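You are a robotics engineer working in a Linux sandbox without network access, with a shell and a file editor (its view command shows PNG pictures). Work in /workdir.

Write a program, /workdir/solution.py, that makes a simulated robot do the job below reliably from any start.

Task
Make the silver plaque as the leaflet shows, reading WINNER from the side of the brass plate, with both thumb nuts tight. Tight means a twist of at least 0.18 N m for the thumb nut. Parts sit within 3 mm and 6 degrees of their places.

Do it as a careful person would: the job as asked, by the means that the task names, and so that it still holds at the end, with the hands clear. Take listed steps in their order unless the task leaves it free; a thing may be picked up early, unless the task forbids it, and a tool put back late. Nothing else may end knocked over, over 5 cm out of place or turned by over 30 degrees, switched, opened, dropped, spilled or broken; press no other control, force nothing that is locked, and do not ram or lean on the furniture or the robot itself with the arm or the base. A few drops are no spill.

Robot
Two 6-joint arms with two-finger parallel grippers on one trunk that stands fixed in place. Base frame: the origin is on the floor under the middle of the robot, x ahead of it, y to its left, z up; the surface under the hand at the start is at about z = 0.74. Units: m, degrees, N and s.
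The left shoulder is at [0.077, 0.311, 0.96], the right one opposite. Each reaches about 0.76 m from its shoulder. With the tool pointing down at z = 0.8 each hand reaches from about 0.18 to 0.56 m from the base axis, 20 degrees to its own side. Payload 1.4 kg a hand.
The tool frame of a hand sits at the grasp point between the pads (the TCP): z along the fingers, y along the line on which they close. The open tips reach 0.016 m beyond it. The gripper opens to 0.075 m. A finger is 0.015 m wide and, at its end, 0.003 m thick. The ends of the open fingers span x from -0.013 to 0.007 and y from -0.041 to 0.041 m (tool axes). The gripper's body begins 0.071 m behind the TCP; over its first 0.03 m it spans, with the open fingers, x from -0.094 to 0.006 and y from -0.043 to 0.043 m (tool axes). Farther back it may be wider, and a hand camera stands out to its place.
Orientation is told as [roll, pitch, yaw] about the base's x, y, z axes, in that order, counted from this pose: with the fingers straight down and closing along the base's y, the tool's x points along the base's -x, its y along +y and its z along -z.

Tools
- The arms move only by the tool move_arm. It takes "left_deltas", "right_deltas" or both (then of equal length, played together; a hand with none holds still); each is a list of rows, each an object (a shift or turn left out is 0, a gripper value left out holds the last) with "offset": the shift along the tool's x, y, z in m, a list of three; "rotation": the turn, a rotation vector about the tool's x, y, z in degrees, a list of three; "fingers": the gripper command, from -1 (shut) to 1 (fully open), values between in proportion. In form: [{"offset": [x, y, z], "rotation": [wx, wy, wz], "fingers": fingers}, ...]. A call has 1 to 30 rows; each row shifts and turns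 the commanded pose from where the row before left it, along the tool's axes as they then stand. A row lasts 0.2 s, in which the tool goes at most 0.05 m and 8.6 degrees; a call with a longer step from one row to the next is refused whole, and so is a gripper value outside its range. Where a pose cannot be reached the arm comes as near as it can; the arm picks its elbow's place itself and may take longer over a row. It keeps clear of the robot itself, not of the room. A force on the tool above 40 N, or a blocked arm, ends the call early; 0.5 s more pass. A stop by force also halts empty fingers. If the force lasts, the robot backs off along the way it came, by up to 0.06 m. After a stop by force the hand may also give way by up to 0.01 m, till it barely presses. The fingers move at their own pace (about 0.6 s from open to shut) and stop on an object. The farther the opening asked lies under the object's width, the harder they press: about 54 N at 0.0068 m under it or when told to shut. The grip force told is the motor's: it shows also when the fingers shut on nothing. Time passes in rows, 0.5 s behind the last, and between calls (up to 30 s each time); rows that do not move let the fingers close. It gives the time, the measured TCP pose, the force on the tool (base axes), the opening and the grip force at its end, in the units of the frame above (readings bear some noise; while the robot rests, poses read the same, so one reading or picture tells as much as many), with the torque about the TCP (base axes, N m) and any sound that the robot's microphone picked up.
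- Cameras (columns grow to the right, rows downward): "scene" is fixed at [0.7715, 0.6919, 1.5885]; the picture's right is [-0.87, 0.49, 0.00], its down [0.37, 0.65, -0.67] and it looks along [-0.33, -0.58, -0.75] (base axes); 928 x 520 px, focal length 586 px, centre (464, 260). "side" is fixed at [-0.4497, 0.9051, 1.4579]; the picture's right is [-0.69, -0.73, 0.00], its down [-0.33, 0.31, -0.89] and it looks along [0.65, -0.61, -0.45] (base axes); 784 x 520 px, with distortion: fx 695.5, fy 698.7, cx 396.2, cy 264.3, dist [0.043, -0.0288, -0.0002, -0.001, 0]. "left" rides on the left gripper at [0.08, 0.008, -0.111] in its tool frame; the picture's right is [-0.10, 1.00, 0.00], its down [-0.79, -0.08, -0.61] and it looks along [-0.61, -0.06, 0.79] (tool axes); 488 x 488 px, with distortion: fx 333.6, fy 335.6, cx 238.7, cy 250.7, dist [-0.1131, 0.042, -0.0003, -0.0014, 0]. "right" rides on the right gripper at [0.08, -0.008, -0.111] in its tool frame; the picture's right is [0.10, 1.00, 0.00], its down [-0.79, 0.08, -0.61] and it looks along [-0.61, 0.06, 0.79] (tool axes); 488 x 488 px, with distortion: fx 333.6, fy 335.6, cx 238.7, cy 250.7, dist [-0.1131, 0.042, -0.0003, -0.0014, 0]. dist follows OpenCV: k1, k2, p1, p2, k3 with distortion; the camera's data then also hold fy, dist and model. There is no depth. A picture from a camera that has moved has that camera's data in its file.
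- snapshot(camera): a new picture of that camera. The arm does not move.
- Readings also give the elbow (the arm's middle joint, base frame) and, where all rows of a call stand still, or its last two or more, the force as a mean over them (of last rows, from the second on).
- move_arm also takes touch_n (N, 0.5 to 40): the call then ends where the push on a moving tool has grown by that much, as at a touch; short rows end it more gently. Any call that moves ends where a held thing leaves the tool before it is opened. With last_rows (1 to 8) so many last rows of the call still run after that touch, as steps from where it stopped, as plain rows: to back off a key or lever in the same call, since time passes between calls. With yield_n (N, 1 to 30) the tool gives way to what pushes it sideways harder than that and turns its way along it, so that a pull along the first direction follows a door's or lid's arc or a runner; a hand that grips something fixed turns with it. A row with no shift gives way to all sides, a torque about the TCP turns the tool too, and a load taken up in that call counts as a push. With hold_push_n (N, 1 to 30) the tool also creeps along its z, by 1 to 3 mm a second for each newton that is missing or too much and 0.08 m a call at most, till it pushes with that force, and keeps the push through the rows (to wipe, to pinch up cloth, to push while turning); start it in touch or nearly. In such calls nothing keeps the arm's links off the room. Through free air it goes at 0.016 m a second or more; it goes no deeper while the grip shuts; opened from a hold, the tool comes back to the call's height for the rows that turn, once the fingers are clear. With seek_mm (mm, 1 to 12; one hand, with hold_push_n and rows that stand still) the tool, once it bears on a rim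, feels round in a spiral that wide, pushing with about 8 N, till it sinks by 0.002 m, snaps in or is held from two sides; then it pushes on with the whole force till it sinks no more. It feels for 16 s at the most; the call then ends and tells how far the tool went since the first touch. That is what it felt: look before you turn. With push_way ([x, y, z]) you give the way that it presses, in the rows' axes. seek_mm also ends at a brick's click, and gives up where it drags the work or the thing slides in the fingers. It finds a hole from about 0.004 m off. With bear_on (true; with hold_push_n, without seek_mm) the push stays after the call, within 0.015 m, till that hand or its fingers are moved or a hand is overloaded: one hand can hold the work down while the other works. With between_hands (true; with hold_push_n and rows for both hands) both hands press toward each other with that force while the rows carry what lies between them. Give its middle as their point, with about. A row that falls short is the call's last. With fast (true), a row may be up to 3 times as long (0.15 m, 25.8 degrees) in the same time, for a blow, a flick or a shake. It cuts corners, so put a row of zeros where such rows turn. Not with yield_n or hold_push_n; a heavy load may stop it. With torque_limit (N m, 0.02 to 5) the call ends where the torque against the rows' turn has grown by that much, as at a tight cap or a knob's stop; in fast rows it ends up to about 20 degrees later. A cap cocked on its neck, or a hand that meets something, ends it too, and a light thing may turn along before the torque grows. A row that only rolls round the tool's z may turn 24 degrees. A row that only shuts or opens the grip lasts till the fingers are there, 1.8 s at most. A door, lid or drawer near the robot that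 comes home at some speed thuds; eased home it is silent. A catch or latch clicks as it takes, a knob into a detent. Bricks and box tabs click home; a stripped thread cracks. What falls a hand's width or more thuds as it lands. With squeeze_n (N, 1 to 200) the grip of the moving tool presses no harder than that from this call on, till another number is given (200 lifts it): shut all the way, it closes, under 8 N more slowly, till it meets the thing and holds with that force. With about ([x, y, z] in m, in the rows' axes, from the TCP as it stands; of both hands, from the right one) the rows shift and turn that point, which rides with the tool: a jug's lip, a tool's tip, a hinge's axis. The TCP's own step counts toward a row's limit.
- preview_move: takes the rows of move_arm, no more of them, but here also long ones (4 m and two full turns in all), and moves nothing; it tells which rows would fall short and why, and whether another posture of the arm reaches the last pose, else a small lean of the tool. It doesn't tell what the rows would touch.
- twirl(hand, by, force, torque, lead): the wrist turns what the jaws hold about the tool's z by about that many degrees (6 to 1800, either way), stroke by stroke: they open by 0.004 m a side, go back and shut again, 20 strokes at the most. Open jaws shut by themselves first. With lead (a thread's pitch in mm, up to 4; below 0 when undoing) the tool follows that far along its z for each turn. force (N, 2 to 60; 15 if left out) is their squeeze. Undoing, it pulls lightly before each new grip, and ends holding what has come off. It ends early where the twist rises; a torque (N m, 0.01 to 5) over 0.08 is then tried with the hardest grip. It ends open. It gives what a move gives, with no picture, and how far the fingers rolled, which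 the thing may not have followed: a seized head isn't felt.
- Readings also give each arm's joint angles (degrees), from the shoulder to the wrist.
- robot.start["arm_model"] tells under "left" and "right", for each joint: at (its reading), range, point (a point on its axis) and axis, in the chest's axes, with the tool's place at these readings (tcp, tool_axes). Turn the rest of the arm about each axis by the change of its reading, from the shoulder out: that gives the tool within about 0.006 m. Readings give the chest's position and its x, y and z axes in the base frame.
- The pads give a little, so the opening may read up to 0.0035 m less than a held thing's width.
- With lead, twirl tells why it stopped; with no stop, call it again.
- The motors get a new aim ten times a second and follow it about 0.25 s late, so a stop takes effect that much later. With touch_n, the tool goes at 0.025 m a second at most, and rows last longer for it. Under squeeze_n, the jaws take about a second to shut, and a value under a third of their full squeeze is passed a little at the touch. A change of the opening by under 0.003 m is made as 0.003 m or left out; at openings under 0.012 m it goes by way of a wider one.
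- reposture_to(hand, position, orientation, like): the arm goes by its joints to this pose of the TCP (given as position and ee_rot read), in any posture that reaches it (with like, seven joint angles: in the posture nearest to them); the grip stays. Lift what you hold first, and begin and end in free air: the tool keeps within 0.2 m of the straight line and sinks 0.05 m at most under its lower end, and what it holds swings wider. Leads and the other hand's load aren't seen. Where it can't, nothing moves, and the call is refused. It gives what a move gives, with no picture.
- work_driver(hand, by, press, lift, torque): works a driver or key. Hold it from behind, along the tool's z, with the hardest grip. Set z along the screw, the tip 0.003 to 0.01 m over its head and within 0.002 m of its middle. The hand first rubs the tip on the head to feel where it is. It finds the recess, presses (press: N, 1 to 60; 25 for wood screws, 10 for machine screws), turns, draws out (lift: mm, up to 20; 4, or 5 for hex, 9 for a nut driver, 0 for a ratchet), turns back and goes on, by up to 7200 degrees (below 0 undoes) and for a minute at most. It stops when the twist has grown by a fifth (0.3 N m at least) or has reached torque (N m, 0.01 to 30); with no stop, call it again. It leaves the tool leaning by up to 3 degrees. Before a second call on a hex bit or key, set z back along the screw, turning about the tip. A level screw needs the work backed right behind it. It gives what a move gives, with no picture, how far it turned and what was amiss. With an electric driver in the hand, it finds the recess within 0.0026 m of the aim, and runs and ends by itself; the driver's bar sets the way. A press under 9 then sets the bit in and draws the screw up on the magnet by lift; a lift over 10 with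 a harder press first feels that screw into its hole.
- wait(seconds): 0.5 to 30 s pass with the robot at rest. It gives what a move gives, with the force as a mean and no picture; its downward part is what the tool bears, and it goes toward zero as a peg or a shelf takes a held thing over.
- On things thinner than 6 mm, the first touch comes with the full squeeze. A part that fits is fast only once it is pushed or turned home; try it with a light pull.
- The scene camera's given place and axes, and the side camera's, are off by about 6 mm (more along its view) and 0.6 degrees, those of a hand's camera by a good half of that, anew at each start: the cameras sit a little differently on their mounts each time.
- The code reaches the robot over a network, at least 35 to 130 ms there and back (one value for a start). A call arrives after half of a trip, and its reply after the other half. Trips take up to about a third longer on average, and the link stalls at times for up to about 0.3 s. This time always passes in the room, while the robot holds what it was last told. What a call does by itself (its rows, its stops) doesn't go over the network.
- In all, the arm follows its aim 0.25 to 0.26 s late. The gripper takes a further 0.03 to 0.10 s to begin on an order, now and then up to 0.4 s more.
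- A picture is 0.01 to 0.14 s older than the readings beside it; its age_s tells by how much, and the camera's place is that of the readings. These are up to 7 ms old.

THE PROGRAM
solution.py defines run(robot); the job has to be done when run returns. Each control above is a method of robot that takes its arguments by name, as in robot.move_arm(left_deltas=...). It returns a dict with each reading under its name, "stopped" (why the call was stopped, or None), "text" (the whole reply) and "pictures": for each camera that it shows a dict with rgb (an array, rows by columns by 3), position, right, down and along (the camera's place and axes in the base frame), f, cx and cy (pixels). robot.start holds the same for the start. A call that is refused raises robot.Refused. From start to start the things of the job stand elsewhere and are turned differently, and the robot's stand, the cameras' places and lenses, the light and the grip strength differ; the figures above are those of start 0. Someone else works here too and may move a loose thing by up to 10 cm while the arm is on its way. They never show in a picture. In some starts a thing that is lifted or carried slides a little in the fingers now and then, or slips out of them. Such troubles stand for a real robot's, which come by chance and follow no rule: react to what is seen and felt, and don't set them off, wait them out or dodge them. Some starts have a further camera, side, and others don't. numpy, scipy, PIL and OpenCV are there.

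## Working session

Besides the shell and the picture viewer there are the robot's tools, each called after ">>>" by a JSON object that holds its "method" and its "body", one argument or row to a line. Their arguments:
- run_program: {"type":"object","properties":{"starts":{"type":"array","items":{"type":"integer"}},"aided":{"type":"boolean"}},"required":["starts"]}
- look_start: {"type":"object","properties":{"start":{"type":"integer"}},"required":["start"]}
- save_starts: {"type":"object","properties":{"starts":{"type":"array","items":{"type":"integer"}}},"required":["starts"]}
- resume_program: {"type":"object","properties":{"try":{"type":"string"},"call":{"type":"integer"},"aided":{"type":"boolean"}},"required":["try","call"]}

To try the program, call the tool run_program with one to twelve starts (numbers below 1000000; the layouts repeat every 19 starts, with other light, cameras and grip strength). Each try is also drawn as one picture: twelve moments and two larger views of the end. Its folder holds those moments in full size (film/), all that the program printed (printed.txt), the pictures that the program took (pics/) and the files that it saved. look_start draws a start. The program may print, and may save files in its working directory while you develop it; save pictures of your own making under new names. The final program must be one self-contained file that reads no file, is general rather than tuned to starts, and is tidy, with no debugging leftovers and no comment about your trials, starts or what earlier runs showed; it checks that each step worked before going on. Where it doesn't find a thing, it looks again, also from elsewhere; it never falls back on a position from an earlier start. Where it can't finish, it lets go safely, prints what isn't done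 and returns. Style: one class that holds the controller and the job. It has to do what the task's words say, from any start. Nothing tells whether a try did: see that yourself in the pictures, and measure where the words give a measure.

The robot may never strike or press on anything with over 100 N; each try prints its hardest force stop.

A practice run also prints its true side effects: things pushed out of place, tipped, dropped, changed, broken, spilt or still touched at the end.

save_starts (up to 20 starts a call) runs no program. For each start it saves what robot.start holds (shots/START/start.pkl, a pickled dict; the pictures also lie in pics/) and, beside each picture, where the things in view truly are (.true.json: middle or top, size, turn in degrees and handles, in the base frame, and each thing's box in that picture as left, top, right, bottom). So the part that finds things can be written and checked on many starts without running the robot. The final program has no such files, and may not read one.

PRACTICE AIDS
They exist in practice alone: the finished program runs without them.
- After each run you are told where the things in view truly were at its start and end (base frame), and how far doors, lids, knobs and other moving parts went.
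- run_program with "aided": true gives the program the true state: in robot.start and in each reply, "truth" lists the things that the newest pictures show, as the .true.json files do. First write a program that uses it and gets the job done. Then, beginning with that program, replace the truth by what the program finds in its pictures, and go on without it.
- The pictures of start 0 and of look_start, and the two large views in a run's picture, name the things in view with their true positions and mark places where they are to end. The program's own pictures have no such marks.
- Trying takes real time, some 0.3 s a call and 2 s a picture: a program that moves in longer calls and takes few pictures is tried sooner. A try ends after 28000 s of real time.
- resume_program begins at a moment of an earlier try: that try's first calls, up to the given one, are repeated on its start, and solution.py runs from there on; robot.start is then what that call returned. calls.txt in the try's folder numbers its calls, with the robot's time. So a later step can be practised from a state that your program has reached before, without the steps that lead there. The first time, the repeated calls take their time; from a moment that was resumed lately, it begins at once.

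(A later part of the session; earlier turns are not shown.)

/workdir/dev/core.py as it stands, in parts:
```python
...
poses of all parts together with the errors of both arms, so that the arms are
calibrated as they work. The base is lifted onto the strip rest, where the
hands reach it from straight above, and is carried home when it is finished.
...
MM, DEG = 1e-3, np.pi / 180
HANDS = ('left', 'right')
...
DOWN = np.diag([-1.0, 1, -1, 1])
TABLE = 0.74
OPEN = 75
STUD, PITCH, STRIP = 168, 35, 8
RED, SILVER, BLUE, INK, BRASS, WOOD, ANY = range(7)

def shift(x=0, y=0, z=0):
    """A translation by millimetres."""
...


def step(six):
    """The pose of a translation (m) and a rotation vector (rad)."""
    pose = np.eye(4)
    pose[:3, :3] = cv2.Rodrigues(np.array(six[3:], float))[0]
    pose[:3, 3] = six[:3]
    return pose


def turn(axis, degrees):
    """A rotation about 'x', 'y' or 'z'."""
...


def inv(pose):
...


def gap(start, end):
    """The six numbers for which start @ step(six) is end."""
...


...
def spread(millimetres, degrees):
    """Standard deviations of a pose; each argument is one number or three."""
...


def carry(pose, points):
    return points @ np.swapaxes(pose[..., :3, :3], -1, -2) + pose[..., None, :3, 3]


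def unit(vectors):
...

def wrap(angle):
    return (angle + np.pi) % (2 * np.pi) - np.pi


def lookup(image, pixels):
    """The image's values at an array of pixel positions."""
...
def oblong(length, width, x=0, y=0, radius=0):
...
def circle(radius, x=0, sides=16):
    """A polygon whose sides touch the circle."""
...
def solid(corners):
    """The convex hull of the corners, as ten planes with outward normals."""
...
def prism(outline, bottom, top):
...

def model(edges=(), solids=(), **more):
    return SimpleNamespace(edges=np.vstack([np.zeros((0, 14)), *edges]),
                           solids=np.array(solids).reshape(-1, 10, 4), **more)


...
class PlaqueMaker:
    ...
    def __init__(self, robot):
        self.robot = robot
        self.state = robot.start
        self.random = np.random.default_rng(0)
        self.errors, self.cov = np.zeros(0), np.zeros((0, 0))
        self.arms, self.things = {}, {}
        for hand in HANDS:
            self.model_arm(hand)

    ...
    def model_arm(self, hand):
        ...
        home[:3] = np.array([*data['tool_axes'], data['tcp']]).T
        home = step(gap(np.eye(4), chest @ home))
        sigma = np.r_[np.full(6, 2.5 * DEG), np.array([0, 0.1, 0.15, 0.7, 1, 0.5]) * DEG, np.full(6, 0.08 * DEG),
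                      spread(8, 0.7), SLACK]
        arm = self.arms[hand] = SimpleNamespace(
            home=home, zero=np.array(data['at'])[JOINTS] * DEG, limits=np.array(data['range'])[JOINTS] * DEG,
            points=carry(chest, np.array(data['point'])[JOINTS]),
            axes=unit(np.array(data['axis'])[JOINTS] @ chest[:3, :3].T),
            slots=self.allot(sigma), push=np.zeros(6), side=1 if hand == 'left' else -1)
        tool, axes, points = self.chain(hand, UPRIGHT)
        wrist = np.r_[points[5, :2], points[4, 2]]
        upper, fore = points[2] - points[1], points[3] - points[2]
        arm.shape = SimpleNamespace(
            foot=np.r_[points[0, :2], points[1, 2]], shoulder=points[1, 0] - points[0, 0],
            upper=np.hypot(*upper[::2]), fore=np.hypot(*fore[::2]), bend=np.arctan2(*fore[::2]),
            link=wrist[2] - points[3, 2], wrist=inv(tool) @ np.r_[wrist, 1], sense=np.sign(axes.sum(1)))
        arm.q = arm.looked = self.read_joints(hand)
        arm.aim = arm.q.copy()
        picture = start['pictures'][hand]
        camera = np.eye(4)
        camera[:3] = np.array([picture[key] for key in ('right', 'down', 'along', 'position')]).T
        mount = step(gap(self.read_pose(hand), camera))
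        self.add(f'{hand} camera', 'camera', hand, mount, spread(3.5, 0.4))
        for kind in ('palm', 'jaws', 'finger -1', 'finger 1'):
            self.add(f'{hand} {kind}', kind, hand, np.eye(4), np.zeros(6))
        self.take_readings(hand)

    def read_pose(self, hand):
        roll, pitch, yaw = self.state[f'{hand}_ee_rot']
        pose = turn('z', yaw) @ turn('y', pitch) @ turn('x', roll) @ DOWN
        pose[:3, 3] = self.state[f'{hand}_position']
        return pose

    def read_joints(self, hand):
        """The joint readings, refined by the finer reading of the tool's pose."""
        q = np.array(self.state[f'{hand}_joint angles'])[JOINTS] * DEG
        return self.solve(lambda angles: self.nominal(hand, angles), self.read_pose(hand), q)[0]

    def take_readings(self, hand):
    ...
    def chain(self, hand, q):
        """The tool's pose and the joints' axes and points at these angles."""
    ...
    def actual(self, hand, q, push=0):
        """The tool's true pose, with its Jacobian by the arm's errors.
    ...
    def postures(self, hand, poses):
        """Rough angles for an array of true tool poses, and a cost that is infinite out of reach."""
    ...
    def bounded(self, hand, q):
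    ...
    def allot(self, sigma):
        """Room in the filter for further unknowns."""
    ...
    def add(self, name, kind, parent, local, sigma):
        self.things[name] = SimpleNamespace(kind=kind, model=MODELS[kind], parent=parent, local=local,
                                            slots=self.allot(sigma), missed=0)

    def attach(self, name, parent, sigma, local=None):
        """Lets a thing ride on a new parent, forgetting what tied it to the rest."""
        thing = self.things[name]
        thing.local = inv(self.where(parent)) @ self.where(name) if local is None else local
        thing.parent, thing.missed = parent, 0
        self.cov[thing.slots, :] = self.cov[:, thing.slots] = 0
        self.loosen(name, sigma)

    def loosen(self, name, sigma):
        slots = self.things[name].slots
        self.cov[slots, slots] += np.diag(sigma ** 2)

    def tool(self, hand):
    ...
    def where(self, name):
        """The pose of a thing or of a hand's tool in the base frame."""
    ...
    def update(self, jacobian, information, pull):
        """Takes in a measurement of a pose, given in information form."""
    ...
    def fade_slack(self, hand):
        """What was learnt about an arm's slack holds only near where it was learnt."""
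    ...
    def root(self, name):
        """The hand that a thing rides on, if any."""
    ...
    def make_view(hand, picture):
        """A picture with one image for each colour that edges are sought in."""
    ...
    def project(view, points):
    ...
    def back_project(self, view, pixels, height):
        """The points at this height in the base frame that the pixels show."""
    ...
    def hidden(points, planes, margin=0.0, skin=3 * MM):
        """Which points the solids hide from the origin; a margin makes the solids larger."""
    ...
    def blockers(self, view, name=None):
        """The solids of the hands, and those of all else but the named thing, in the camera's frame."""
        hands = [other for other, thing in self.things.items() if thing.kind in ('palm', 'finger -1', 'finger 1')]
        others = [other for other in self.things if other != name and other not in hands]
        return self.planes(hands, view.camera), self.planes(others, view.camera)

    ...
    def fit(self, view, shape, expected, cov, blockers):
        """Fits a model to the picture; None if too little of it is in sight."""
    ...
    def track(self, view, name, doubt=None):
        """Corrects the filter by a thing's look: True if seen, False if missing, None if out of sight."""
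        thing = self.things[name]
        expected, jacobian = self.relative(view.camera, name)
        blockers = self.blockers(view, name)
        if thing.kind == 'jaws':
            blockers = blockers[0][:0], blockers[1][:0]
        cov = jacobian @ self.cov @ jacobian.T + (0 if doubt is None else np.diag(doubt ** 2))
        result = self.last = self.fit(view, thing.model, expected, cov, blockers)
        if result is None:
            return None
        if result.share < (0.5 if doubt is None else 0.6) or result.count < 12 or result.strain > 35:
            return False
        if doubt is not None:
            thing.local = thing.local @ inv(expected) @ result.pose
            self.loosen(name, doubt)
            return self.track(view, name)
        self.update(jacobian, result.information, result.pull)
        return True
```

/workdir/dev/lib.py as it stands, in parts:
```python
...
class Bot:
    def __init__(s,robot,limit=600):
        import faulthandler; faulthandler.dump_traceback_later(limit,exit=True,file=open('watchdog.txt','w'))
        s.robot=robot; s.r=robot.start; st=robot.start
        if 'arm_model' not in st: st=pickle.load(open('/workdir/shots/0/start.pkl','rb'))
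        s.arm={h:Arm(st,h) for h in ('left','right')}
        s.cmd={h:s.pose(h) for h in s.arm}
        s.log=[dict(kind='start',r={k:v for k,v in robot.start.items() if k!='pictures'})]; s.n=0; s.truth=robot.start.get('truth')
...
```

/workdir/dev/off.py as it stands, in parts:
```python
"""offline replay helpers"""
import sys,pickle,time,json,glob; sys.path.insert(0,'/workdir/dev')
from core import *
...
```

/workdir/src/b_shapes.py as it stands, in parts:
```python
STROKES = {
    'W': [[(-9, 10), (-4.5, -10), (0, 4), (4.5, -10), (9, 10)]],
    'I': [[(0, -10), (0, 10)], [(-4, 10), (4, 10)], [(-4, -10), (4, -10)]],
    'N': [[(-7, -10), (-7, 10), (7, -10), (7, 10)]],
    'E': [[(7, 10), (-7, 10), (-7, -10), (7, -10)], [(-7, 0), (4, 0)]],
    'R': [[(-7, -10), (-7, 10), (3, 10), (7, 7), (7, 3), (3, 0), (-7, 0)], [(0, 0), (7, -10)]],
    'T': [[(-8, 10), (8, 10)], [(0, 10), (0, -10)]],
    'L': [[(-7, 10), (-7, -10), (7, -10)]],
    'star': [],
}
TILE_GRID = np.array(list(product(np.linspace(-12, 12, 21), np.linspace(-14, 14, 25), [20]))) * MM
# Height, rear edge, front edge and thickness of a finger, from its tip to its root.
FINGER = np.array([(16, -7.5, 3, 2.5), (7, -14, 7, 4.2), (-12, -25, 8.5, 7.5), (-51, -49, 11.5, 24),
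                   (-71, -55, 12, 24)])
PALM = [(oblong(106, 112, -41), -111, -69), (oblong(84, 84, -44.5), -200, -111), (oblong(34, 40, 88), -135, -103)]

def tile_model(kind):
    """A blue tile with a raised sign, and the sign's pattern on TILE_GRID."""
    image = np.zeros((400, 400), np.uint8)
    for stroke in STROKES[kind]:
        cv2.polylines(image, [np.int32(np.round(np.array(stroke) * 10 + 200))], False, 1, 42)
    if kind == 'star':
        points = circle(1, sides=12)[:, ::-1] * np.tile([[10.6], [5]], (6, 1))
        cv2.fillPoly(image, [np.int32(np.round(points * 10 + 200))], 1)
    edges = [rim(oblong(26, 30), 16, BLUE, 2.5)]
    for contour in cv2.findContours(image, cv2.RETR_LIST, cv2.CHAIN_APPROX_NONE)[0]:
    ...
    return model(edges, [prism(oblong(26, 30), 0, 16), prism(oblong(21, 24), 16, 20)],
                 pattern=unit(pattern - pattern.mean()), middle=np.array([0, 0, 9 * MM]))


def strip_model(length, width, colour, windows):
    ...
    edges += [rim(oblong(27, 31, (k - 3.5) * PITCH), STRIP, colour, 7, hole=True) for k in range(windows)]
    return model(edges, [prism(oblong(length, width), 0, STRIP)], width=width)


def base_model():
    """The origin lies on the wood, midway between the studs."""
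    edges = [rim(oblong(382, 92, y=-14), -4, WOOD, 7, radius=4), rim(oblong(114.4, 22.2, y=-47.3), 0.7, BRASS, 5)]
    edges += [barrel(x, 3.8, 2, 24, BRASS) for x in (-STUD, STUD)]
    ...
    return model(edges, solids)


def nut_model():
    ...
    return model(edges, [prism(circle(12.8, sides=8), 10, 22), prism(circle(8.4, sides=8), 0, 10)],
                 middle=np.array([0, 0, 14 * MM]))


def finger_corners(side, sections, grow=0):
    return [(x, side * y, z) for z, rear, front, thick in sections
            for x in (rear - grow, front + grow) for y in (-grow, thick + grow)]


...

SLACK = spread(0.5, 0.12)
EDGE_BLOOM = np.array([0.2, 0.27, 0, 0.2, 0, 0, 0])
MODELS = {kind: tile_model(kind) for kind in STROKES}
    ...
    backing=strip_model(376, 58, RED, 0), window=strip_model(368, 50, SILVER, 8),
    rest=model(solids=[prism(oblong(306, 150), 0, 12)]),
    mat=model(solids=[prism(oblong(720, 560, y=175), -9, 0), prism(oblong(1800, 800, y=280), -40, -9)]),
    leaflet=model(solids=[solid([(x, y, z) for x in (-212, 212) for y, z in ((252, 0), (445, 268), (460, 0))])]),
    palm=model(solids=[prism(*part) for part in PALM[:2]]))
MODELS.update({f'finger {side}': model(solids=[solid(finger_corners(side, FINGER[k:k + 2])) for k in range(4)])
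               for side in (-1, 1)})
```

View /workdir/tmp/a.png

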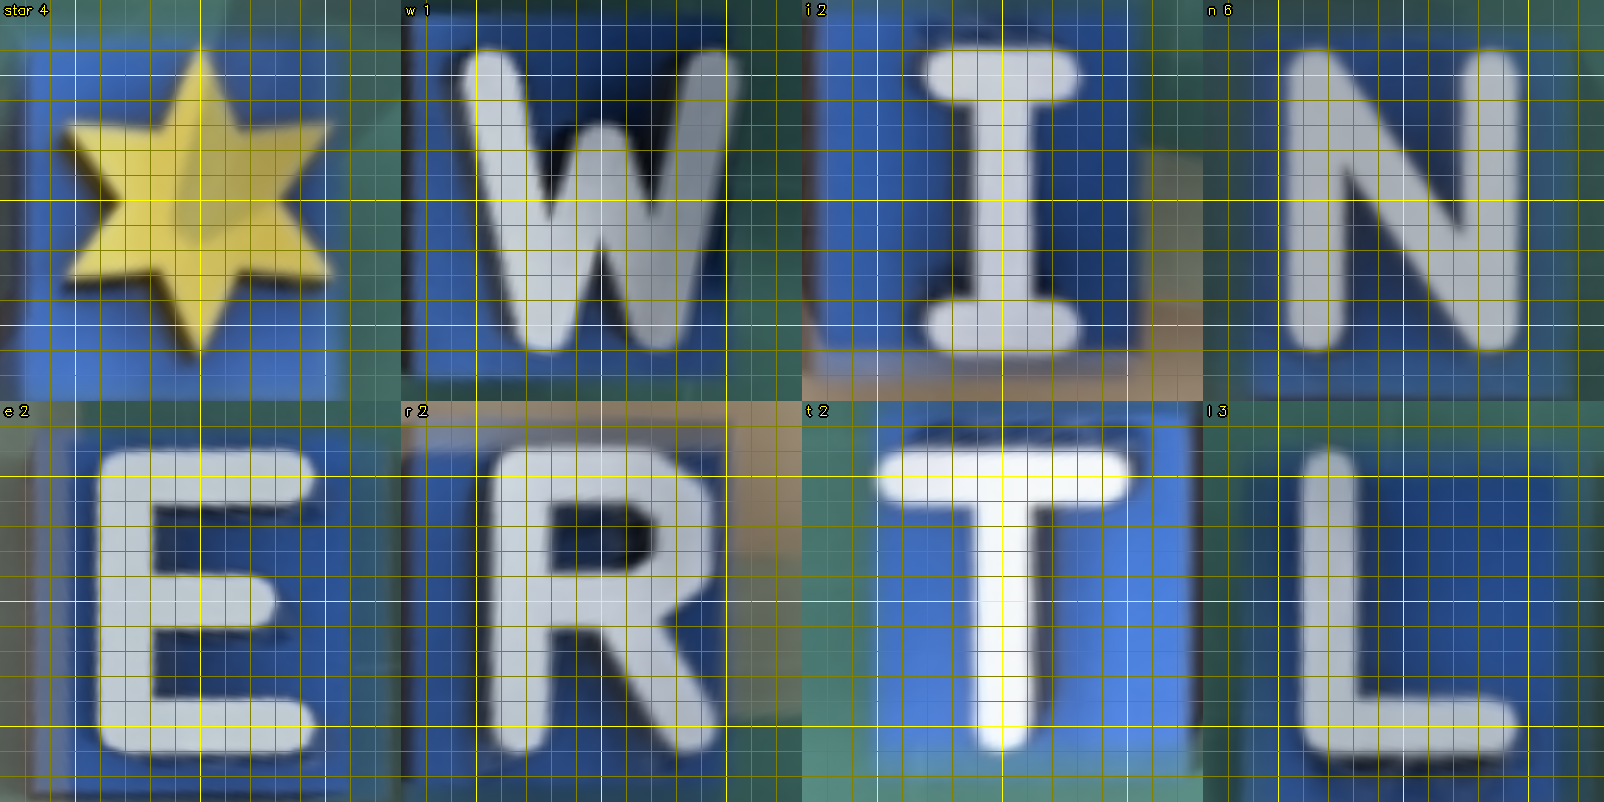

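```bash
cd /workdir; python - <<'E'
p='src/b_shapes.py';s=open(p).read()
s=s.replace("'E': [[(7, 10), (-7, 10), (-7, -10), (7, -10)], [(-7, 0), (4, 0)]]","'E': [[(7, 10), (-6, 10), (-6, -10), (7, -10)], [(-6, 0), (4, 0)]]")
s=s.replace("'R': [[(-7, -10), (-7, 10), (3, 10), (7, 7), (7, 3), (3, 0), (-7, 0)], [(0, 0), (7, -10)]]","'R': [[(-6.5, -10), (-6.5, 10), (3, 10), (6.5, 7.5), (6.5, 2.5), (3, 0), (-6.5, 0)], [(0.5, 0), (7, -10)]]")
s=s.replace("'L': [[(-7, 10), (-7, -10), (7, -10)]]","'L': [[(-6, 10), (-6, -10), (7, -10)]]").replace("[[10.6], [5]]","[[12.4], [6]]")
s=s.replace("np.linspace(-12, 12, 21), np.linspace(-14, 14, 25)","np.linspace(-11, 11, 19), np.linspace(-13, 13, 23)")
s=s.replace("oblong(382, 92, y=-14)","oblong(381.4, 91.6, y=-14)").replace("y=-47.3","y=-47")
s=s.replace("""                 pattern=unit(pattern - pattern.mean()), middle=np.array([0, 0, 9 * MM]))""",
"""                 points=cloud(oblong(26, 30), 0, 16), middle=np.array([0, 0, 10 * MM]), rests=[np.eye(4)],
                 pattern=unit(pattern - pattern.mean()), squeeze=20,
                 grasps=grasps({0: 30, 90: 26, 180: 30, 270: 26}, 7.5))""")
s=s.replace("""                 middle=np.array([0, 0, 14 * MM]))""","""                 points=np.vstack([cloud(circle(13.6, sides=12), 10, 22), cloud(circle(9, sides=12), 0, 10)]),
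                 middle=np.array([0, 0, 14 * MM]), rests=[np.eye(4), turn('y', 90)], squeeze=30,
                 grasps=grasps(dict.fromkeys(range(0, 360, 30), 27), 11))""")
s=s.replace("return model(edges, [prism(oblong(length, width), 0, STRIP)], width=width)","""points = [cloud(oblong(span, width), 0, STRIP) for span in np.linspace(length / 12, length, 12)]
    return model(edges, [prism(oblong(length, width), 0, STRIP)], points=np.vstack(points), width=width, squeeze=40)""")
s=s.replace("def tile_model(kind):",'''def grip_pose(yaw, tilt):
    """The tool's pose with the fingertips at the origin; at zero they point down and close along y."""
    return turn('z', yaw) @ turn('y', -tilt) @ DOWN @ shift(2.3, 0, -16)


def grasps(widths, height):
    """Grasps all round a small part, for its width at each yaw."""
    cases = np.array([(yaw, tilt, width) for yaw, width in widths.items() for tilt in range(-180, 180, 10)])
    poses = [turn('z', yaw) @ shift(5 * np.sin(tilt * DEG), 0, height + 3 * abs(np.sin(tilt * DEG)))
             @ grip_pose(0, tilt) for yaw, tilt, _ in cases]
    return SimpleNamespace(poses=np.array(poses), tilts=cases[:, 1], widths=cases[:, 2])


def tile_model(kind):''')
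s=s.replace("""def finger_corners(side, sections, grow=0):
    return [(x, side * y, z) for z, rear, front, thick in sections
            for x in (rear - grow, front + grow) for y in (-grow, thick + grow)]
""","""def finger_points(side, heights, count=2):
    sections = [[np.interp(-z, -FINGER[:, 0], column) for column in FINGER.T] for z in heights]
    return np.array([(x, side * y, z) for z, rear, front, thick in sections
                     for x in np.linspace(rear, front, count) for y in (0, thick)])
""")
s=s.replace("solid(finger_corners(side, FINGER[k:k + 2]))","solid(finger_points(side, FINGER[k:k + 2, 0]))")
s=s.replace("rest=model(solids=[prism(oblong(306, 150), 0, 12)]),","rest=model(solids=[prism(bar, 0, 12) for bar in (oblong(12, 150, -147), oblong(12, 150, 147), oblong(294, 12))]),")
s=s.replace("palm=model(solids=[prism(*part) for part in PALM[:2]]))","palm=model(solids=[prism(*part) for part in PALM[:2]]), guard=model(solids=[prism(oblong(230, 130), -290, -65)]))")
s=s.replace("SLACK = spread","""FINGER_POINTS = finger_points(1, (16, 11, 6, 0, -8, -18, -32, -51), 5) * MM
PALM_POINTS = np.vstack([cloud(*part, 4) for part in PALM])
SLACK = spread""")
open(p,'w').write(s)
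p='src/a_head.py';s=open(p).read()
s=s.replace("def model(edges",'''def cloud(outline, bottom, top, count=1):
    """Points round the lower and upper face of a prism."""
    ring = np.vstack([np.linspace(a, b, count, endpoint=False) for a, b in zip(outline, np.roll(outline, -1, 0))])
    return np.array([(x, y, z) for x, y in ring for z in (bottom, top)]) * MM


def model(edges''')
open(p,'w').write(s)
p='src/c_core.py';s=open(p).read()
s=s.replace("""        self.things[name] = SimpleNamespace(kind=kind, model=MODELS[kind], parent=parent, local=local,
                                            slots=self.allot(sigma), missed=0)
""","""        slots = self.spare.pop() if self.spare else self.allot(np.zeros(6))
        self.things[name] = SimpleNamespace(kind=kind, model=MODELS[kind], slots=slots)
        self.attach(name, parent, sigma, local)

    def forget(self, name):
        self.spare.append(self.things.pop(name).slots)
""").replace("thing.parent, thing.missed = parent, 0","thing.parent = parent")
s=s.replace("""        slots = self.things[name].slots
        self.cov[slots, slots] += np.diag(sigma ** 2)
""",'''        """Adds doubt to a thing's pose, given along its parent's axes."""
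        thing = self.things[name]
        self.cov[thing.slots, thing.slots] += turned(sigma, thing.local)
''').replace("self.arms, self.things = {}, {}","self.arms, self.things, self.spare, self.found = {}, {}, [], 0")
s=s.replace("for kind in ('palm', 'jaws',","for kind in ('palm', 'guard', 'jaws',").replace("push=np.zeros(6), side","lag=LAG.copy(), side")
open(p,'w').write(s)
p='src/a_head.py';s=open(p).read()
s=s.replace("def carry(pose",'''def turned(sigma, pose):
    """The covariance, in a pose's own axes, of deviations along its parent's axes."""
    axes = np.kron(np.eye(2), pose[:3, :3])
    return axes.T * sigma ** 2 @ axes


def carry(pose''').replace("OPEN = 75\n","OPEN = 75\nLAG = np.array([0.2, 0.8, 0.7, 0.5, 0.5, 0.5]) * DEG\n")
s=s.replace('''def wrap(angle):
    return (angle + np.pi) % (2 * np.pi) - np.pi
''','''def tilt_of(pose):
    """The angle in degrees between a pose's z and that of its parent."""
    return np.arccos(np.clip(pose[..., 2, 2], -1, 1)) / DEG
''')
open(p,'w').write(s)
p='src/d_vision.py';s=open(p).read()
s=s.replace("others = [other for other in self.things if other != name and other not in hands]","others = [other for other, thing in self.things.items() if other not in (name, *hands) and thing.kind != 'guard']")
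s=s.replace("(0 if doubt is None else np.diag(doubt ** 2))","(0 if doubt is None else turned(doubt, thing.local))")
s=s.replace("""        if doubt is not None:
            thing.local""","""        if thing.kind in STROKES and len(result.edges) > 0.7 * len(thing.model.edges):
            likeness = self.likeness(view, result.pose)
            if list(STROKES)[likeness.argmax()] != thing.kind:
                return False
        if doubt is not None:
            thing.local""")
open(p,'w').write(s)
E
cat > src/e_find.py <<'E'
    # --------------------------------------------------------- finding parts

    def loose(self, *kinds):
        """The tiles and nuts that lie about."""
        return [name for name, thing in self.things.items()
                if thing.parent is None and thing.kind in (kinds or (*STROKES, 'nut'))]

    def middle(self, name):
        return carry(self.where(name), self.things[name].model.middle)[0]

    def ground(self, points):
        """The height of what a small part would lie on at these points."""
        names = [name for name in ('mat', 'rest', 'base', 'backing', 'window') if not self.root(name)]
        planes = self.planes(names)
        heights = np.arange(TABLE - 0.0005, TABLE + 0.06, MM)
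        probes = np.ones((len(points), len(heights), 4))
        probes[..., :2], probes[..., 2] = np.array(points)[:, None, :2], heights
        inside = (np.einsum('nzk,hpk->nzhp', probes, planes).max(3) < 0).any(2)
        return np.where(inside, heights + 0.0005, TABLE).max(1)

    def likeness(self, view, poses):
        """How much tiles at these poses in the camera's frame look like each sign."""
        patches = lookup(view.layers[INK], self.project(view, carry(poses, TILE_GRID)))
        patches = unit(patches - patches.mean(-1, keepdims=True))
        return patches @ np.array([MODELS[kind].pattern for kind in STROKES]).T

    def lay(self, view, pixel, shape, turns, anchor):
        """Poses for a part that rests in each of these turns and shows its anchor point at the pixel."""
        height = TABLE + 0.009
        for _ in range(2):
            height = self.ground(self.back_project(view, pixel, height + 0.015))[0]
        offsets = turns[:, :3, :3] @ anchor
        heights = height + offsets[:, 2] - carry(turns, shape.points)[..., 2].min(1)
        poses = turns.copy()
        poses[:, :3, 3] = self.back_project(view, np.tile(pixel, (len(turns), 1)), heights[:, None]) - offsets
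        return poses

    @staticmethod
    def resting_doubt(pose, sideways, yaw):
        """A part that lies flat is sure in height and tilt; one that leans is not."""
        flat = abs(pose[2, 2]) > 0.9999
        return spread([sideways, sideways, 0.5 if flat else 4], [0.5 if flat else 7] * 2 + [yaw])

    def best_fit(self, view, guesses, sideways, yaw):
        """The best of some (kind, pose, bonus) guesses after fitting, as (score, kind, pose, doubt)."""
        camera, blockers = self.where(view.camera), self.blockers(view)
        best = (0, None, None, None)
        for kind, pose, bonus in guesses:
            doubt = self.resting_doubt(pose, sideways, yaw)
            result = self.fit(view, MODELS[kind], inv(camera) @ pose, turned(doubt, pose), blockers)
            if result is None or result.count < 25:
                continue
            score = result.share + bonus - 0.003 * result.strain
            if kind in STROKES:
                score = (score + self.likeness(view, result.pose)[list(STROKES).index(kind)]) / 2
            if score > best[0]:
                best = score, kind, camera @ result.pose, self.resting_doubt(pose, 10, 10)
        return best

    def identify_tile(self, view, pixels):
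        """Matches the outline of a blue patch, then the sign on it."""
        ways = circle(1) / np.linalg.norm(circle(1)[0])
        extent = (pixels @ ways.T).max(0) + 0.4
        centre = extent @ ways / 8
        shape = MODELS['L']
        poses = self.lay(view, centre, shape, TILE_TURNS, np.array([0, 0, 16 * MM]))
        seen = inv(self.where(view.camera)) @ poses
        corners = self.project(view, carry(seen, shape.points[1::2]))
        misfit = np.abs((corners @ ways.T).max(1) - extent).mean(1) / (extent - ways @ centre).mean()
        bonus = np.where(tilt_of(poses) < 1, 0, -0.06)
        facing = (seen[:, :3, 2] * unit(seen[:, :3, 3])).sum(1) < -0.25
        chosen = np.argsort(np.where(facing, misfit - bonus, np.inf))[:40]
        nudges = np.array([shift(x, y) for x, y in product((-1.3, 0, 1.3), repeat=2)])
        likeness = self.likeness(view, seen[chosen, None] @ nudges) + bonus[chosen, None, None]
        guesses = {}
        for k, nudge, sign in zip(*np.unravel_index(np.argsort(-likeness, None)[:25], likeness.shape)):
            if likeness[k, nudge, sign] > 0.4:
                k = chosen[k]
                guesses.setdefault((sign, bonus[k]), (list(STROKES)[sign], poses[k] @ nudges[nudge], bonus[k]))
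        return self.best_fit(view, list(guesses.values())[:4], 2, 6)

    def identify_nut(self, view, pixels):
        """Tries a nut standing, then on its head and on its side."""
        poses = self.lay(view, pixels.mean(0), MODELS['nut'], NUT_TURNS, np.array([0, 0, 14 * MM]))
        guesses = [('nut', pose, 0 if abs(pose[2, 2]) > 0.99 else -0.05) for pose in poses]
        best = self.best_fit(view, guesses[:2], 4, 8)
        return best if best[0] > 0.85 else max(best, self.best_fit(view, guesses[2:], 4, 8), key=lambda b: b[0])

    def patches(self, view, mask):
        """The pixels of those patches of a mask that could be a small part in the open."""
        count, labels, stats, centres = cv2.connectedComponentsWithStats(np.uint8(mask))
        pieces = [k for k in np.argsort(-stats[:, 4]) if k and stats[k, 4] >= 5]
        camera, blockers = self.where(view.camera), self.blockers(view)
        screens = np.concatenate([blockers[0], self.planes(['leaflet'], view.camera)])
        while pieces:
            point = self.back_project(view, centres[pieces[0]], TABLE + 0.025)
            scale = view.lens[0, 0] * MM / np.linalg.norm(point - camera[:3, 3])
            group, centre = pieces[:1], centres[pieces[0]]
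            for _ in range(2):
                group = pieces[:1] + [k for k in pieces[1:] if np.linalg.norm(centres[k] - centre) < 17 * scale]
                centre = (stats[group, :2].min(0) + (stats[group, :2] + stats[group, 2:4]).max(0)) / 2
            pieces = [k for k in pieces if k not in group]
            size = (stats[group, :2] + stats[group, 2:4]).max(0) - stats[group, :2].min(0)
            x, y, _ = carry(inv(self.where('bench')), point)[0] / MM
            if scale > 0.6 and 18 < size.max() / scale < 58 and stats[group, 4].sum() > 60 * scale ** 2 \
                    and abs(x) < 540 and -150 < y < 460 and not self.hidden(carry(inv(camera), point), screens)[0]:
                yield np.argwhere(np.isin(labels, group))[:, ::-1]

    def discover(self, view, known):
        """Adds the tiles and nuts that the picture shows besides the known things."""
        r, g, b = np.moveaxis(cv2.GaussianBlur(view.rgb, (0, 0), 0.8), 2, 0)
        free = np.ones(r.shape, np.uint8)
        for name in known:
            self.blank_out(view, free, name)
        blue = (b - (r + g) / 2 > 0.36 * (b + 10)) & (b > 1.2 * g)
        brass = (g - b - 0.5 * np.abs(r - g) > 0.27 * (g + 10)) & (r > 0.7 * g)
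        for mask, identify in ((blue, self.identify_tile), (brass, self.identify_nut)):
            for pixels in list(self.patches(view, mask & (free > 0)))[:8]:
                score, kind, pose, doubt = identify(view, pixels)
                self.trial = score, kind, pose, pixels.mean(0)
                if score < 0.68:
                    continue
                middle = carry(pose, MODELS[kind].middle)[0]
                for name in self.loose():
                    if name not in known and np.linalg.norm(self.middle(name) - middle) < 0.022:
                        self.forget(name)
                self.found += 1
                name = f'{kind} {self.found}'
                self.add(name, kind, None, pose, doubt)
                if self.track(view, name):
                    self.blank_out(view, free, name)
                    known.append(name)
                else:
                    self.forget(name)

    def blank_out(self, view, mask, name):
        """Clears a mask where the thing shows blue or brass."""
        thing = self.things[name]
        patches = [thing.model.points] if hasattr(thing.model, 'middle') else []
        if name == 'base':
            patches = [cloud(oblong(124, 30, y=-47), 0, 1)] + [cloud(circle(6, x), 0, 30) for x in (-STUD, STUD)]
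        for points in patches:
            points = carry(inv(self.where(view.camera)) @ self.where(name), points)
            if points[:, 2].min() > 0.02:
                hull = cv2.convexHull(np.int32(self.project(view, points).round()))
                cv2.fillConvexPoly(mask, hull, 0)
                cv2.polylines(mask, [hull], True, 0, 3)

    def snapshot(self, hand):
        picture = self.robot.snapshot(camera=hand)['pictures'][hand]
        view = self.make_view(hand, picture)
        self.fade_slack(hand)
        return view

    def study(self, view, search=True):
        """Tracks all that the picture shows; tells for each thing in sight whether it is there."""
        names = [f'{view.hand} jaws'] * (self.arms[view.hand].opening > OPEN - 0.6) + ['backing', 'window', 'base']
        small = [name for name, thing in self.things.items() if hasattr(thing.model, 'middle')]
        camera = self.where(view.camera)[:3, 3]
        ranges = {name: np.linalg.norm(self.middle(name) - camera) for name in small}
        sights = {}
        for name in names + [name for name in small if ranges[name] < 0.5]:
            if hasattr(self.things[name], 'doubt') and self.things[name].doubt is not None:
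                sights[name] = self.track(view, name, self.things[name].doubt)
            else:
                sights[name] = self.track(view, name)
            if sights[name] is False and name in self.loose() and ranges[name] < 0.3 \
                    and len(self.last.edges) > 0.4 * len(self.things[name].model.edges):
                self.forget(name)
        if search:
            known = [name for name in ['base', *small] if name in self.things
                     and (sights.get(name) is not False or name not in self.loose())]
            self.discover(view, known)
        return sights

    def look(self, hand, search=True):
        return self.study(self.snapshot(hand), search)

E
cat > src/f_move.py <<'E'
    # ---------------------------------------------------------------- motion

    def call(self, control, **arguments):
        """Runs one of the robot's controls and takes in its readings."""
        self.state = getattr(self.robot, control)(**arguments)
        for hand in HANDS:
            self.take_readings(hand)
        return self.state

    def play(self, paths, openings=None, **options):
        """Sends joint aims, a list for each hand, as rows; False if the robot stopped early."""
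        openings = openings or {}
        poses = {hand: [self.chain(hand, q)[0] for q in (self.arms[hand].aim, *path)] for hand, path in paths.items()}
        rows = {hand: [] for hand in paths}
        aims = {hand: [] for hand in paths}
        for k in range(max(map(len, paths.values()))):
            ends = {hand: [poses[hand][min(j, len(poses[hand]) - 1)] for j in (k, k + 1)] for hand in paths}
            gaps = {hand: gap(*ends[hand]) for hand in paths}
            parts = 1 + int(max(max(np.linalg.norm(six[:3]) / 0.049, np.linalg.norm(six[3:]) / (8.5 * DEG))
                                for six in gaps.values()))
            for hand, part in product(paths, range(parts)):
                six = gap(step(gaps[hand] * part / parts), step(gaps[hand] * (part + 1) / parts))
                row = {'offset': six[:3].tolist(), 'rotation': (six[3:] / DEG).tolist()}
                if hand in openings:
                    row['fingers'] = float(np.clip(2 * openings[hand] / OPEN - 1, -1, 1))
                rows[hand].append(row)
                aims[hand].append(paths[hand][min(k, len(paths[hand]) - 1)])
        for first in range(0, len(next(iter(rows.values()))), 30):
            for hand in paths:
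                self.arms[hand].aim = aims[hand][first:first + 30][-1]
            reply = self.call('move_arm', **{f'{hand}_deltas': rows[hand][first:first + 30] for hand in paths},
                              **options)
            if reply['stopped']:
                for hand in paths:
                    self.regain(hand)
                return False
        for hand in paths:
            self.arms[hand].aim = paths[hand][-1]
        return True

    def regain(self, hand):
        """After a stop the robot's aim is unknown: sets it to where the tool stands."""
        arm = self.arms[hand]
        arm.aim = arm.q.copy()
        try:
            self.call('reposture_to', hand=hand, position=self.state[f'{hand}_position'],
                      orientation=self.state[f'{hand}_ee_rot'], like=self.state[f'{hand}_joint angles'])
        except self.robot.Refused:
            pass

    def lead(self, hand, path):
        """Aims that run ahead of a joint path by as much as friction holds each joint back."""
        arm = self.arms[hand]
        changes = np.diff([arm.q, *path], axis=0)
        return [self.bounded(hand, q + arm.lag * np.tanh(change / (0.02 * DEG))) for q, change in zip(path, changes)]

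    def follow(self, paths, openings=None, **options):
        """Goes along joint paths, and learns from the arrival how much the joints lag."""
        starts = {hand: self.arms[hand].q for hand in paths}
        done = self.play({hand: self.lead(hand, path) for hand, path in paths.items()}, openings, **options)
        for hand, path in paths.items():
            arm = self.arms[hand]
            recent = path[-1] - [starts[hand], *path][max(0, len(path) - 3)]
            lag = (arm.aim - arm.q) * np.sign(recent)
            telling = done & (np.abs(recent) > 0.6 * DEG) & (lag > 0) & (lag < 2.5 * LAG)
            arm.lag = np.where(telling, arm.lag + 0.25 * (lag - arm.lag), arm.lag)
        return done

    def line(self, hand, target, count):
        """Joint readings along the straight way from the tool's true pose to the target."""
        arm = self.arms[hand]
        start = self.where(hand)
        six = gap(start, target)
        push = np.tanh((self.angles(hand, target, arm.push) - arm.q) / (0.1 * DEG))
        return [self.angles(hand, start @ step(six * k / count), push) for k in range(1, count + 1)]

    def glide(self, targets, pace=6, openings=None, **options):
        """Moves the tools straight to true poses, by pace millimetres a row at most."""
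        gaps = [gap(self.where(hand), target) for hand, target in targets.items()]
        count = 2 + int(max(np.linalg.norm(six * [1, 1, 1, 0.12, 0.12, 0.12]) for six in gaps) / (pace * MM))
        return self.follow({hand: self.line(hand, target, count) for hand, target in targets.items()},
                           openings, **options)

    def settle(self, hand, target, tolerance, tries=3):
        """Corrects the tool's position until it is within the tolerance (mm)."""
        for _ in range(tries):
            if np.linalg.norm(gap(self.where(hand), target)[:3]) < tolerance * MM:
                break
            self.glide({hand: target})
        return np.linalg.norm(gap(self.where(hand), target)[:3]) / MM

    def fingers(self, openings, **options):
        return self.play({hand: [self.arms[hand].aim] for hand in openings}, openings, **options)

    def held(self, hand):
        return [name for name, thing in self.things.items()
                if thing.parent == hand and hasattr(thing.model, 'points')]

    def clearance(self, hand, poses, opening, ignore=(), only=None, load=True):
        """The least distance (mm) of the hand and its load from all else, for each tool pose."""
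        fingers = FINGER_POINTS + [0, opening / 2 * MM, 0]
        points = np.vstack([fingers, fingers * [1, -1, 1], PALM_POINTS] + [
            carry(self.things[name].local, self.things[name].model.points) for name in self.held(hand) if load])
        planes = self.planes(only or [name for name in self.things if self.root(name) != hand and name not in ignore])
        least = []
        for pose in poses:
            near = planes[(planes @ pose[:, 3]).max(1) < 0.25] @ pose
            distances = (near[..., :3] @ points.T + near[..., 3:]).max(1)
            least.append(distances.min(initial=0.1) / MM)
        return np.array(least)

    def hoist(self, hand, q, height):
        """The posture with the arm swung up at the shoulder until the tool is at that height."""
        q = q.copy()
        for _ in range(40):
            if self.actual(hand, q)[0][2, 3] >= height:
                break
            q = self.bounded(hand, q + np.array([0, -1, 0, 0.6, 0, 0]) * DEG)
        return q

    def route(self, hand, goal, opening):
        """A joint path to the goal: the lowest one that keeps clear, else the clearest."""
        start = self.arms[hand].q
        best = (-np.inf, None)
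        for height in (0, 0.82, 0.85, 0.88, 0.93, 1.0):
            corners = [start, self.hoist(hand, start, height), self.hoist(hand, goal, height), goal]
            path = []
            for a, b in zip(corners, corners[1:]):
                count = int(np.ceil(np.abs((b - a) * [1.9, 1.9, 1.6, 1, 1, 1]).max() / (6.5 * DEG)))
                path += [a + (b - a) * k / count for k in range(1, count + 1)]
            path = path or [goal]
            poses = [self.actual(hand, q)[0] for q in (start, *path)]
            clear = self.clearance(hand, poses, opening)
            away = [np.linalg.norm(poses[end][:3, 3] - np.array(poses)[:, :3, 3], axis=1) / MM for end in (0, -1)]
            needed = np.minimum(22, np.minimum(clear[0] + 0.3 * away[0], clear[-1] + 0.3 * away[1]) - 4)
            margin = (clear - needed).min()
            if margin > best[0]:
                best = margin, path
            if margin >= 0:
                break
        return best[1]

    def travel(self, targets, openings=None, **options):
        """Takes the tools round all obstacles to true poses."""
        paths = {}
        for hand, target in targets.items():
            opening = max(self.arms[hand].opening, (openings or {}).get(hand, 0))
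            path = self.route(hand, self.angles(hand, target), opening)
            before = [self.arms[hand].q, *path][-2]
            paths[hand] = path[:-1] + [before + (path[-1] - before) * share for share in (0.6, 0.88, 1)]
        return self.follow(paths, openings, **options)

    def park(self, *hands):
        targets = {hand: shift(270, 450 * self.arms[hand].side, 950) @ DOWN for hand in hands}
        targets = {hand: pose for hand, pose in targets.items()
                   if np.linalg.norm(gap(self.where(hand), pose)[:3]) > 0.04}
        if targets:
            self.travel(targets)

    def vantage(self, hand, point, distance, facing=(0, 0, 1), yaw=None, tilt=None):
        """A tool pose that shows the point from about that distance (m), with its cost."""
        count = 1500
        angles = self.random.uniform([-140, -40, -35], [140, 45, 35], (count, 3))
        poses = np.array([turn('z', z) @ turn('y', -y) @ turn('x', x) @ DOWN for z, y, x in angles])
        cameras = poses @ self.things[f'{hand} camera'].local
        rays = np.c_[self.random.uniform([-0.2, -0.4], [0.2, -0.12], (count, 2)), np.ones(count)]
        rays = unit((cameras[:, :3, :3] @ rays[..., None])[..., 0])
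        ranges = distance * self.random.uniform(1, 1.7, count)
        poses[:, :3, 3] = point - rays * ranges[:, None] - cameras[:, :3, 3]
        q, cost = self.postures(hand, poses)
        cost = cost + 2 * ranges / distance - 4 * np.minimum(-rays @ facing, 0.9) \
            + 0.4 * np.abs(q - self.arms[hand].q).max(1)
        for wanted, angle in zip((yaw, tilt), angles.T):
            cost += 0 if wanted is None else np.abs(angle - wanted) / 15
        for k in np.argsort(cost)[:150]:
            if np.isfinite(cost[k]) and self.clearance(hand, poses[k:k + 1], OPEN)[0] > 30:
                return poses[k], cost[k]
        return None, np.inf

    def inspect(self, point, distance, hands=HANDS, **wishes):
        """Looks at a point with the free hand that does it best."""
        options = {hand: self.vantage(hand, point, distance, **wishes) for hand in hands if not self.held(hand)}
        hand = min(options, key=lambda name: options[name][1], default=None)
        if hand is None or options[hand][0] is None:
            return {}
        self.park(*[other for other in HANDS if other != hand and not self.held(other)])
        self.travel({hand: options[hand][0]}, {hand: OPEN})
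        return self.look(hand)

    # ----------------------------------------------------------------- survey

    def on_bench(self, x, y, z=0):
        """A point in the base frame, from millimetres along the row and away from the rest's middle."""
        return (self.where('bench') @ shift(x, y, z))[:3, 3]

    def find_bench(self, views):
        """Places the work's furniture by the red strip; False if the pictures do not show it."""
        points = []
        for view in views:
            r, g, b = np.moveaxis(cv2.GaussianBlur(view.rgb, (0, 0), 1), 2, 0)
            count, labels, stats, _ = cv2.connectedComponentsWithStats(np.uint8((r > 2 * g) & (r > 1.8 * b) & (r > 50)))
            if count > 1 and stats[1:, 4].max() > 1200:
                pieces = 1 + np.flatnonzero(stats[1:, 4] > 0.3 * stats[1:, 4].max())
                points.append(self.back_project(view, np.argwhere(np.isin(labels, pieces))[:, ::-1], TABLE + 0.029))
        if not points:
            return False
        x = np.mean([np.median(cloud_[:, 0]) for cloud_ in points])
        low, high = np.percentile(np.vstack(points)[:, 1], [1, 99])
        if high - low < 0.28:
            return False
        self.add('bench', 'camera', None, shift(x / MM - 43, (low + high) / 2 / MM, TABLE / MM + 9) @ turn('z', -90),
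                 spread([15, 15, 0.1], [0.02, 0.02, 1]))
        for name, y, z in (('rest', 0, 0), ('mat', 0, 0), ('leaflet', 0, 0),
                           ('window', -45, 12), ('backing', 43, 12), ('base', 171, 24)):
            sigma = spread([2, 2, 0.15], [0.1, 0.03, 0.5]) * bool(len(MODELS[name].edges))
            self.add(name, name, 'bench', shift(0, y, z), sigma)
        return True

    def calibrate(self):
        """Finds the work, and learns the arms' errors from the strips as seen in different postures."""
        for x, y in ((350, 190), (420, 150), (300, 260)):
            self.travel({hand: shift(x, y * self.arms[hand].side, 970) @ DOWN for hand in HANDS},
                        dict.fromkeys(HANDS, OPEN))
            shots = [(self.snapshot(hand), self.state, self.arms[hand].aim) for hand in HANDS]
            if self.find_bench([shot[0] for shot in shots]):
                break
        else:
            raise RuntimeError('the strips were not found')
        prior = self.cov.copy()
        for view, _, _ in shots:
            self.study(view, search=False)
        for hand, other in (HANDS, HANDS[::-1]):
            side = self.arms[hand].side
            self.park(other)
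            for along, distance, yaw, tilt in ((150, 0.24, 75, -10), (120, 0.2, 0, 30), (140, 0.19, -75, 0)):
                pose, _ = self.vantage(hand, self.on_bench(-side * along, 20, 20), distance, yaw=yaw * side, tilt=tilt)
                if pose is not None:
                    self.travel({hand: pose})
                    shots.append((self.snapshot(hand), self.state, self.arms[hand].aim))
                    self.study(shots[-1][0], search=False)
        now = self.state, {hand: self.arms[hand].aim for hand in HANDS}
        for search in (False, True):
            size = len(prior)
            self.cov[:size, :size] = prior
            for view, self.state, self.arms[view.hand].aim in shots:
                self.take_readings(view.hand)
                self.fade_slack(view.hand)
                self.study(view, search=False)
        self.state = now[0]
        for hand in HANDS:
            self.arms[hand].aim = now[1][hand]
            self.take_readings(hand)

    def survey(self, hands=HANDS):
        """Looks over both sides of the mat for the tiles and nuts."""
        for hand in hands:
            for y, distance in ((-10, 0.26), (130, 0.26), (250, 0.26)):
                self.inspect(self.on_bench(-310 * self.arms[hand].side, y, 10), distance, [hand])

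E
python - <<'E'
p='/workdir/src/b_shapes.py';s=open(p).read()
s=s.replace("SLACK = spread","""TILE_TURNS = np.array(
    [turn('z', yaw) for yaw in range(0, 360, 8)]
    + [turn('z', way) @ turn('x', 24) @ turn('z', yaw) for way in range(0, 360, 45) for yaw in range(0, 360, 10)]
    + [turn('z', way) @ turn('x', 90) @ turn('z', yaw) for way in range(0, 360, 12) for yaw in range(0, 360, 90)])
NUT_TURNS = np.array([np.eye(4), turn('y', 180)]
                     + [turn('z', way) @ turn('y', tilt) for way in range(0, 360, 24) for tilt in (65, 90)])
SLACK = spread""")
open(p,'w').write(s)
E
cat > dev/h.py <<'E'
"""dev harness: logging, watchdog, checkpoints"""
import sys,os,pickle,time,faulthandler,traceback
sys.path.insert(0,'/workdir/dev')
from core import *
np.set_printoptions(precision=1,suppress=True,linewidth=190)
class Spy:
    def __init__(s,robot): s.r=robot; s.start=robot.start; s.Refused=robot.Refused; s.n=0; s.log=[]; s.truth={}; s.m=None
    def __getattr__(s,name):
        def f(**kw):
            s.n+=1;r=getattr(s.r,name)(**kw)
            for t in r.get('truth') or []: s.truth[t['name']+str(np.round(t.get('centre',[0]),1))]=t
            s.last_truth=r.get('truth')
            s.log.append(dict(n=s.n,kind=name,kw=kw,r={k:v for k,v in r.items() if k not in('pictures',)},aim={h:a.aim.copy() for h,a in s.m.arms.items()}))
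            if r.get('stopped'): print(s.n,name,'STOPPED',r['stopped'],'|',r['text'][:260].replace('\n',' '))
            return r
        return f
class Dev(PlaqueMaker):
    def __init__(s,robot,limit=1500,resume=None):
        faulthandler.dump_traceback_later(limit,exit=True,file=open('watchdog.txt','w'))
        s.t0=time.time();spy=Spy(robot);spy.m=s;os.makedirs('dbg',exist_ok=True)
        if resume:
            d=pickle.load(open(resume,'rb'));spy.n=d.pop('calls');s.__dict__.update(d);s.robot=spy;s.t0=time.time()
            for t in s.things.values(): t.model=MODELS[t.kind]
        else: super().__init__(spy)
    def say(s,*a): print(f'[{s.robot.n} t={s.state["time"]:.0f} real={time.time()-s.t0:.0f}]',*a,flush=True)
    def dump(s):
        d={k:v for k,v in s.__dict__.items() if k not in('robot','last','marks','things')};d['calls']=s.robot.n
        d['things']={n:SimpleNamespace(**{k:v for k,v in t.__dict__.items() if k!='model'}) for n,t in s.things.items()}
        return d
    def check(s,tag): pickle.dump(s.dump(),open(f'ck_{s.robot.n}.pkl','wb'));s.say('CHECKPOINT',tag)
    def snapshot(s,hand):
        v=super().snapshot(hand);v.n=s.robot.n
        d=s.dump();d['cov']=np.float64(d['cov']);d['view']=(hand,dict(rgb=v.rgb.astype(np.uint8),f=v.lens[0,0],fy=v.lens[1,1],cx=v.lens[0,2],cy=v.lens[1,2],dist=v.dist))
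        d['state']={k:x for k,x in d['state'].items() if k!='pictures'}
        pickle.dump(d,open(f'dbg/{v.n:04d}.pkl','wb'))
        return v
    def track(s,view,name,doubt=None):
        ok=super().track(view,name,doubt)
        if hasattr(view,'n') and s.last is not None: view.__dict__.setdefault('marks',{})[name]=(ok,s.last)
        return ok
    def study(s,view,*a,**k):
        out=super().study(view,*a,**k);s.paint(view);return out
    def paint(s,view):
        im=view.rgb.astype(np.uint8)[...,::-1].copy()
        for n,(ok,r) in getattr(view,'marks',{}).items():
            for u,e,f in zip(r.targets,r.misses,r.found):
                x,y=np.clip(np.round(u).astype(int),0,486);im[y:y+2,x:x+2]=(0,255,0) if f and abs(e)<1 and ok else (255,0,255)
            if 'jaws' not in n: cv2.putText(im,f'{n} {r.share:.2f}/{r.strain:.0f}',tuple(np.clip(np.round(r.targets.mean(0)).astype(int)+[-25,-14],10,440).tolist()),0,.38,(0,255,255) if ok else (0,0,255),1)
        cv2.imwrite(f'dbg/{view.n:04d}.jpg',im)
    def finish(s):
        pickle.dump(s.robot.log,open('log.pkl','wb'));s.say('END')
    def report(s):
        for n,t in s.things.items():
            if hasattr(t.model,'middle'):
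                T=s.where(n);print('  ',n,t.parent,s.middle(n)/MM,'yaw %.0f tilt %.0f'%(np.degrees(np.arctan2(T[1,0],T[0,0])),tilt_of(T)))
E
sh dev/build.sh; cat > solution.py <<'E'
import sys; sys.path.insert(0,'/workdir/dev')
from h import *
def run(robot):
    m=Dev(robot,500)
    try:
        m.calibrate();m.say('calibrated',m.where('bench')[:3,3]/MM)
        for h in HANDS: print(h,m.errors[m.arms[h].slots][:6]/DEG,(m.arms[h].lag/DEG).round(2).tolist())
        m.survey();m.check('survey');m.report()
    except Exception: traceback.print_exc(file=sys.stdout)
    m.finish()
E
cat > dev/fake.py <<'E'
"""kinematic stand-in for the robot, to catch errors before a run"""
from off import *
import h
class Fake:
    class Refused(Exception): pass
    def __init__(s,n): s.start=pickle.load(open(f'/workdir/shots/{n}/start.pkl','rb'));s.m=None;s.t=0;s.calls=0
    def reply(s):
        r=dict(s.m.state);r['stopped']=None;r['time']=s.t
        for hand,a in s.m.arms.items():
            T=s.m.chain(hand,a.aim)[0];r[hand+'_position']=T[:3,3].tolist()
            from scipy.spatial.transform import Rotation as Rot
            r[hand+'_ee_rot']=Rot.from_matrix((T@DOWN)[:3,:3]).as_euler('xyz',degrees=True).tolist();r[hand+'_joint angles']=np.insert(a.aim/DEG,2,0).tolist()
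        return r
    def move_arm(s,**kw):
        s.calls+=1;assert s.calls<3000
        for k in HANDS:
            for row in kw.get(k+'_deltas',[]): assert np.linalg.norm(row['offset'])<=.05 and np.linalg.norm(row['rotation'])<=8.6,row
        s.t+=.5+.2*max(len(kw.get(k+'_deltas',[])) for k in HANDS);return s.reply()
    def snapshot(s,camera): return dict(pictures=s.start['pictures'])
E
cd tmp; cat > t6.py <<'E'
import sys; sys.path.insert(0,'../dev')
from fake import *
f=Fake(1);m=h.Dev(f,100);f.m=m
m.calibrate();m.say(m.where('bench')[:3,3]);m.survey();m.say('ok');m.report()
E
timeout 120 python t6.py
```

```text
[17 t=32 real=2] [0.5 0.  0.7]
[31 t=56 real=9] ok
   nut 1 None [882.6 238.  758.4] yaw 146 tilt 77
   nut 4 None [ 743.3 -325.4  745.5] yaw -165 tilt 48
```

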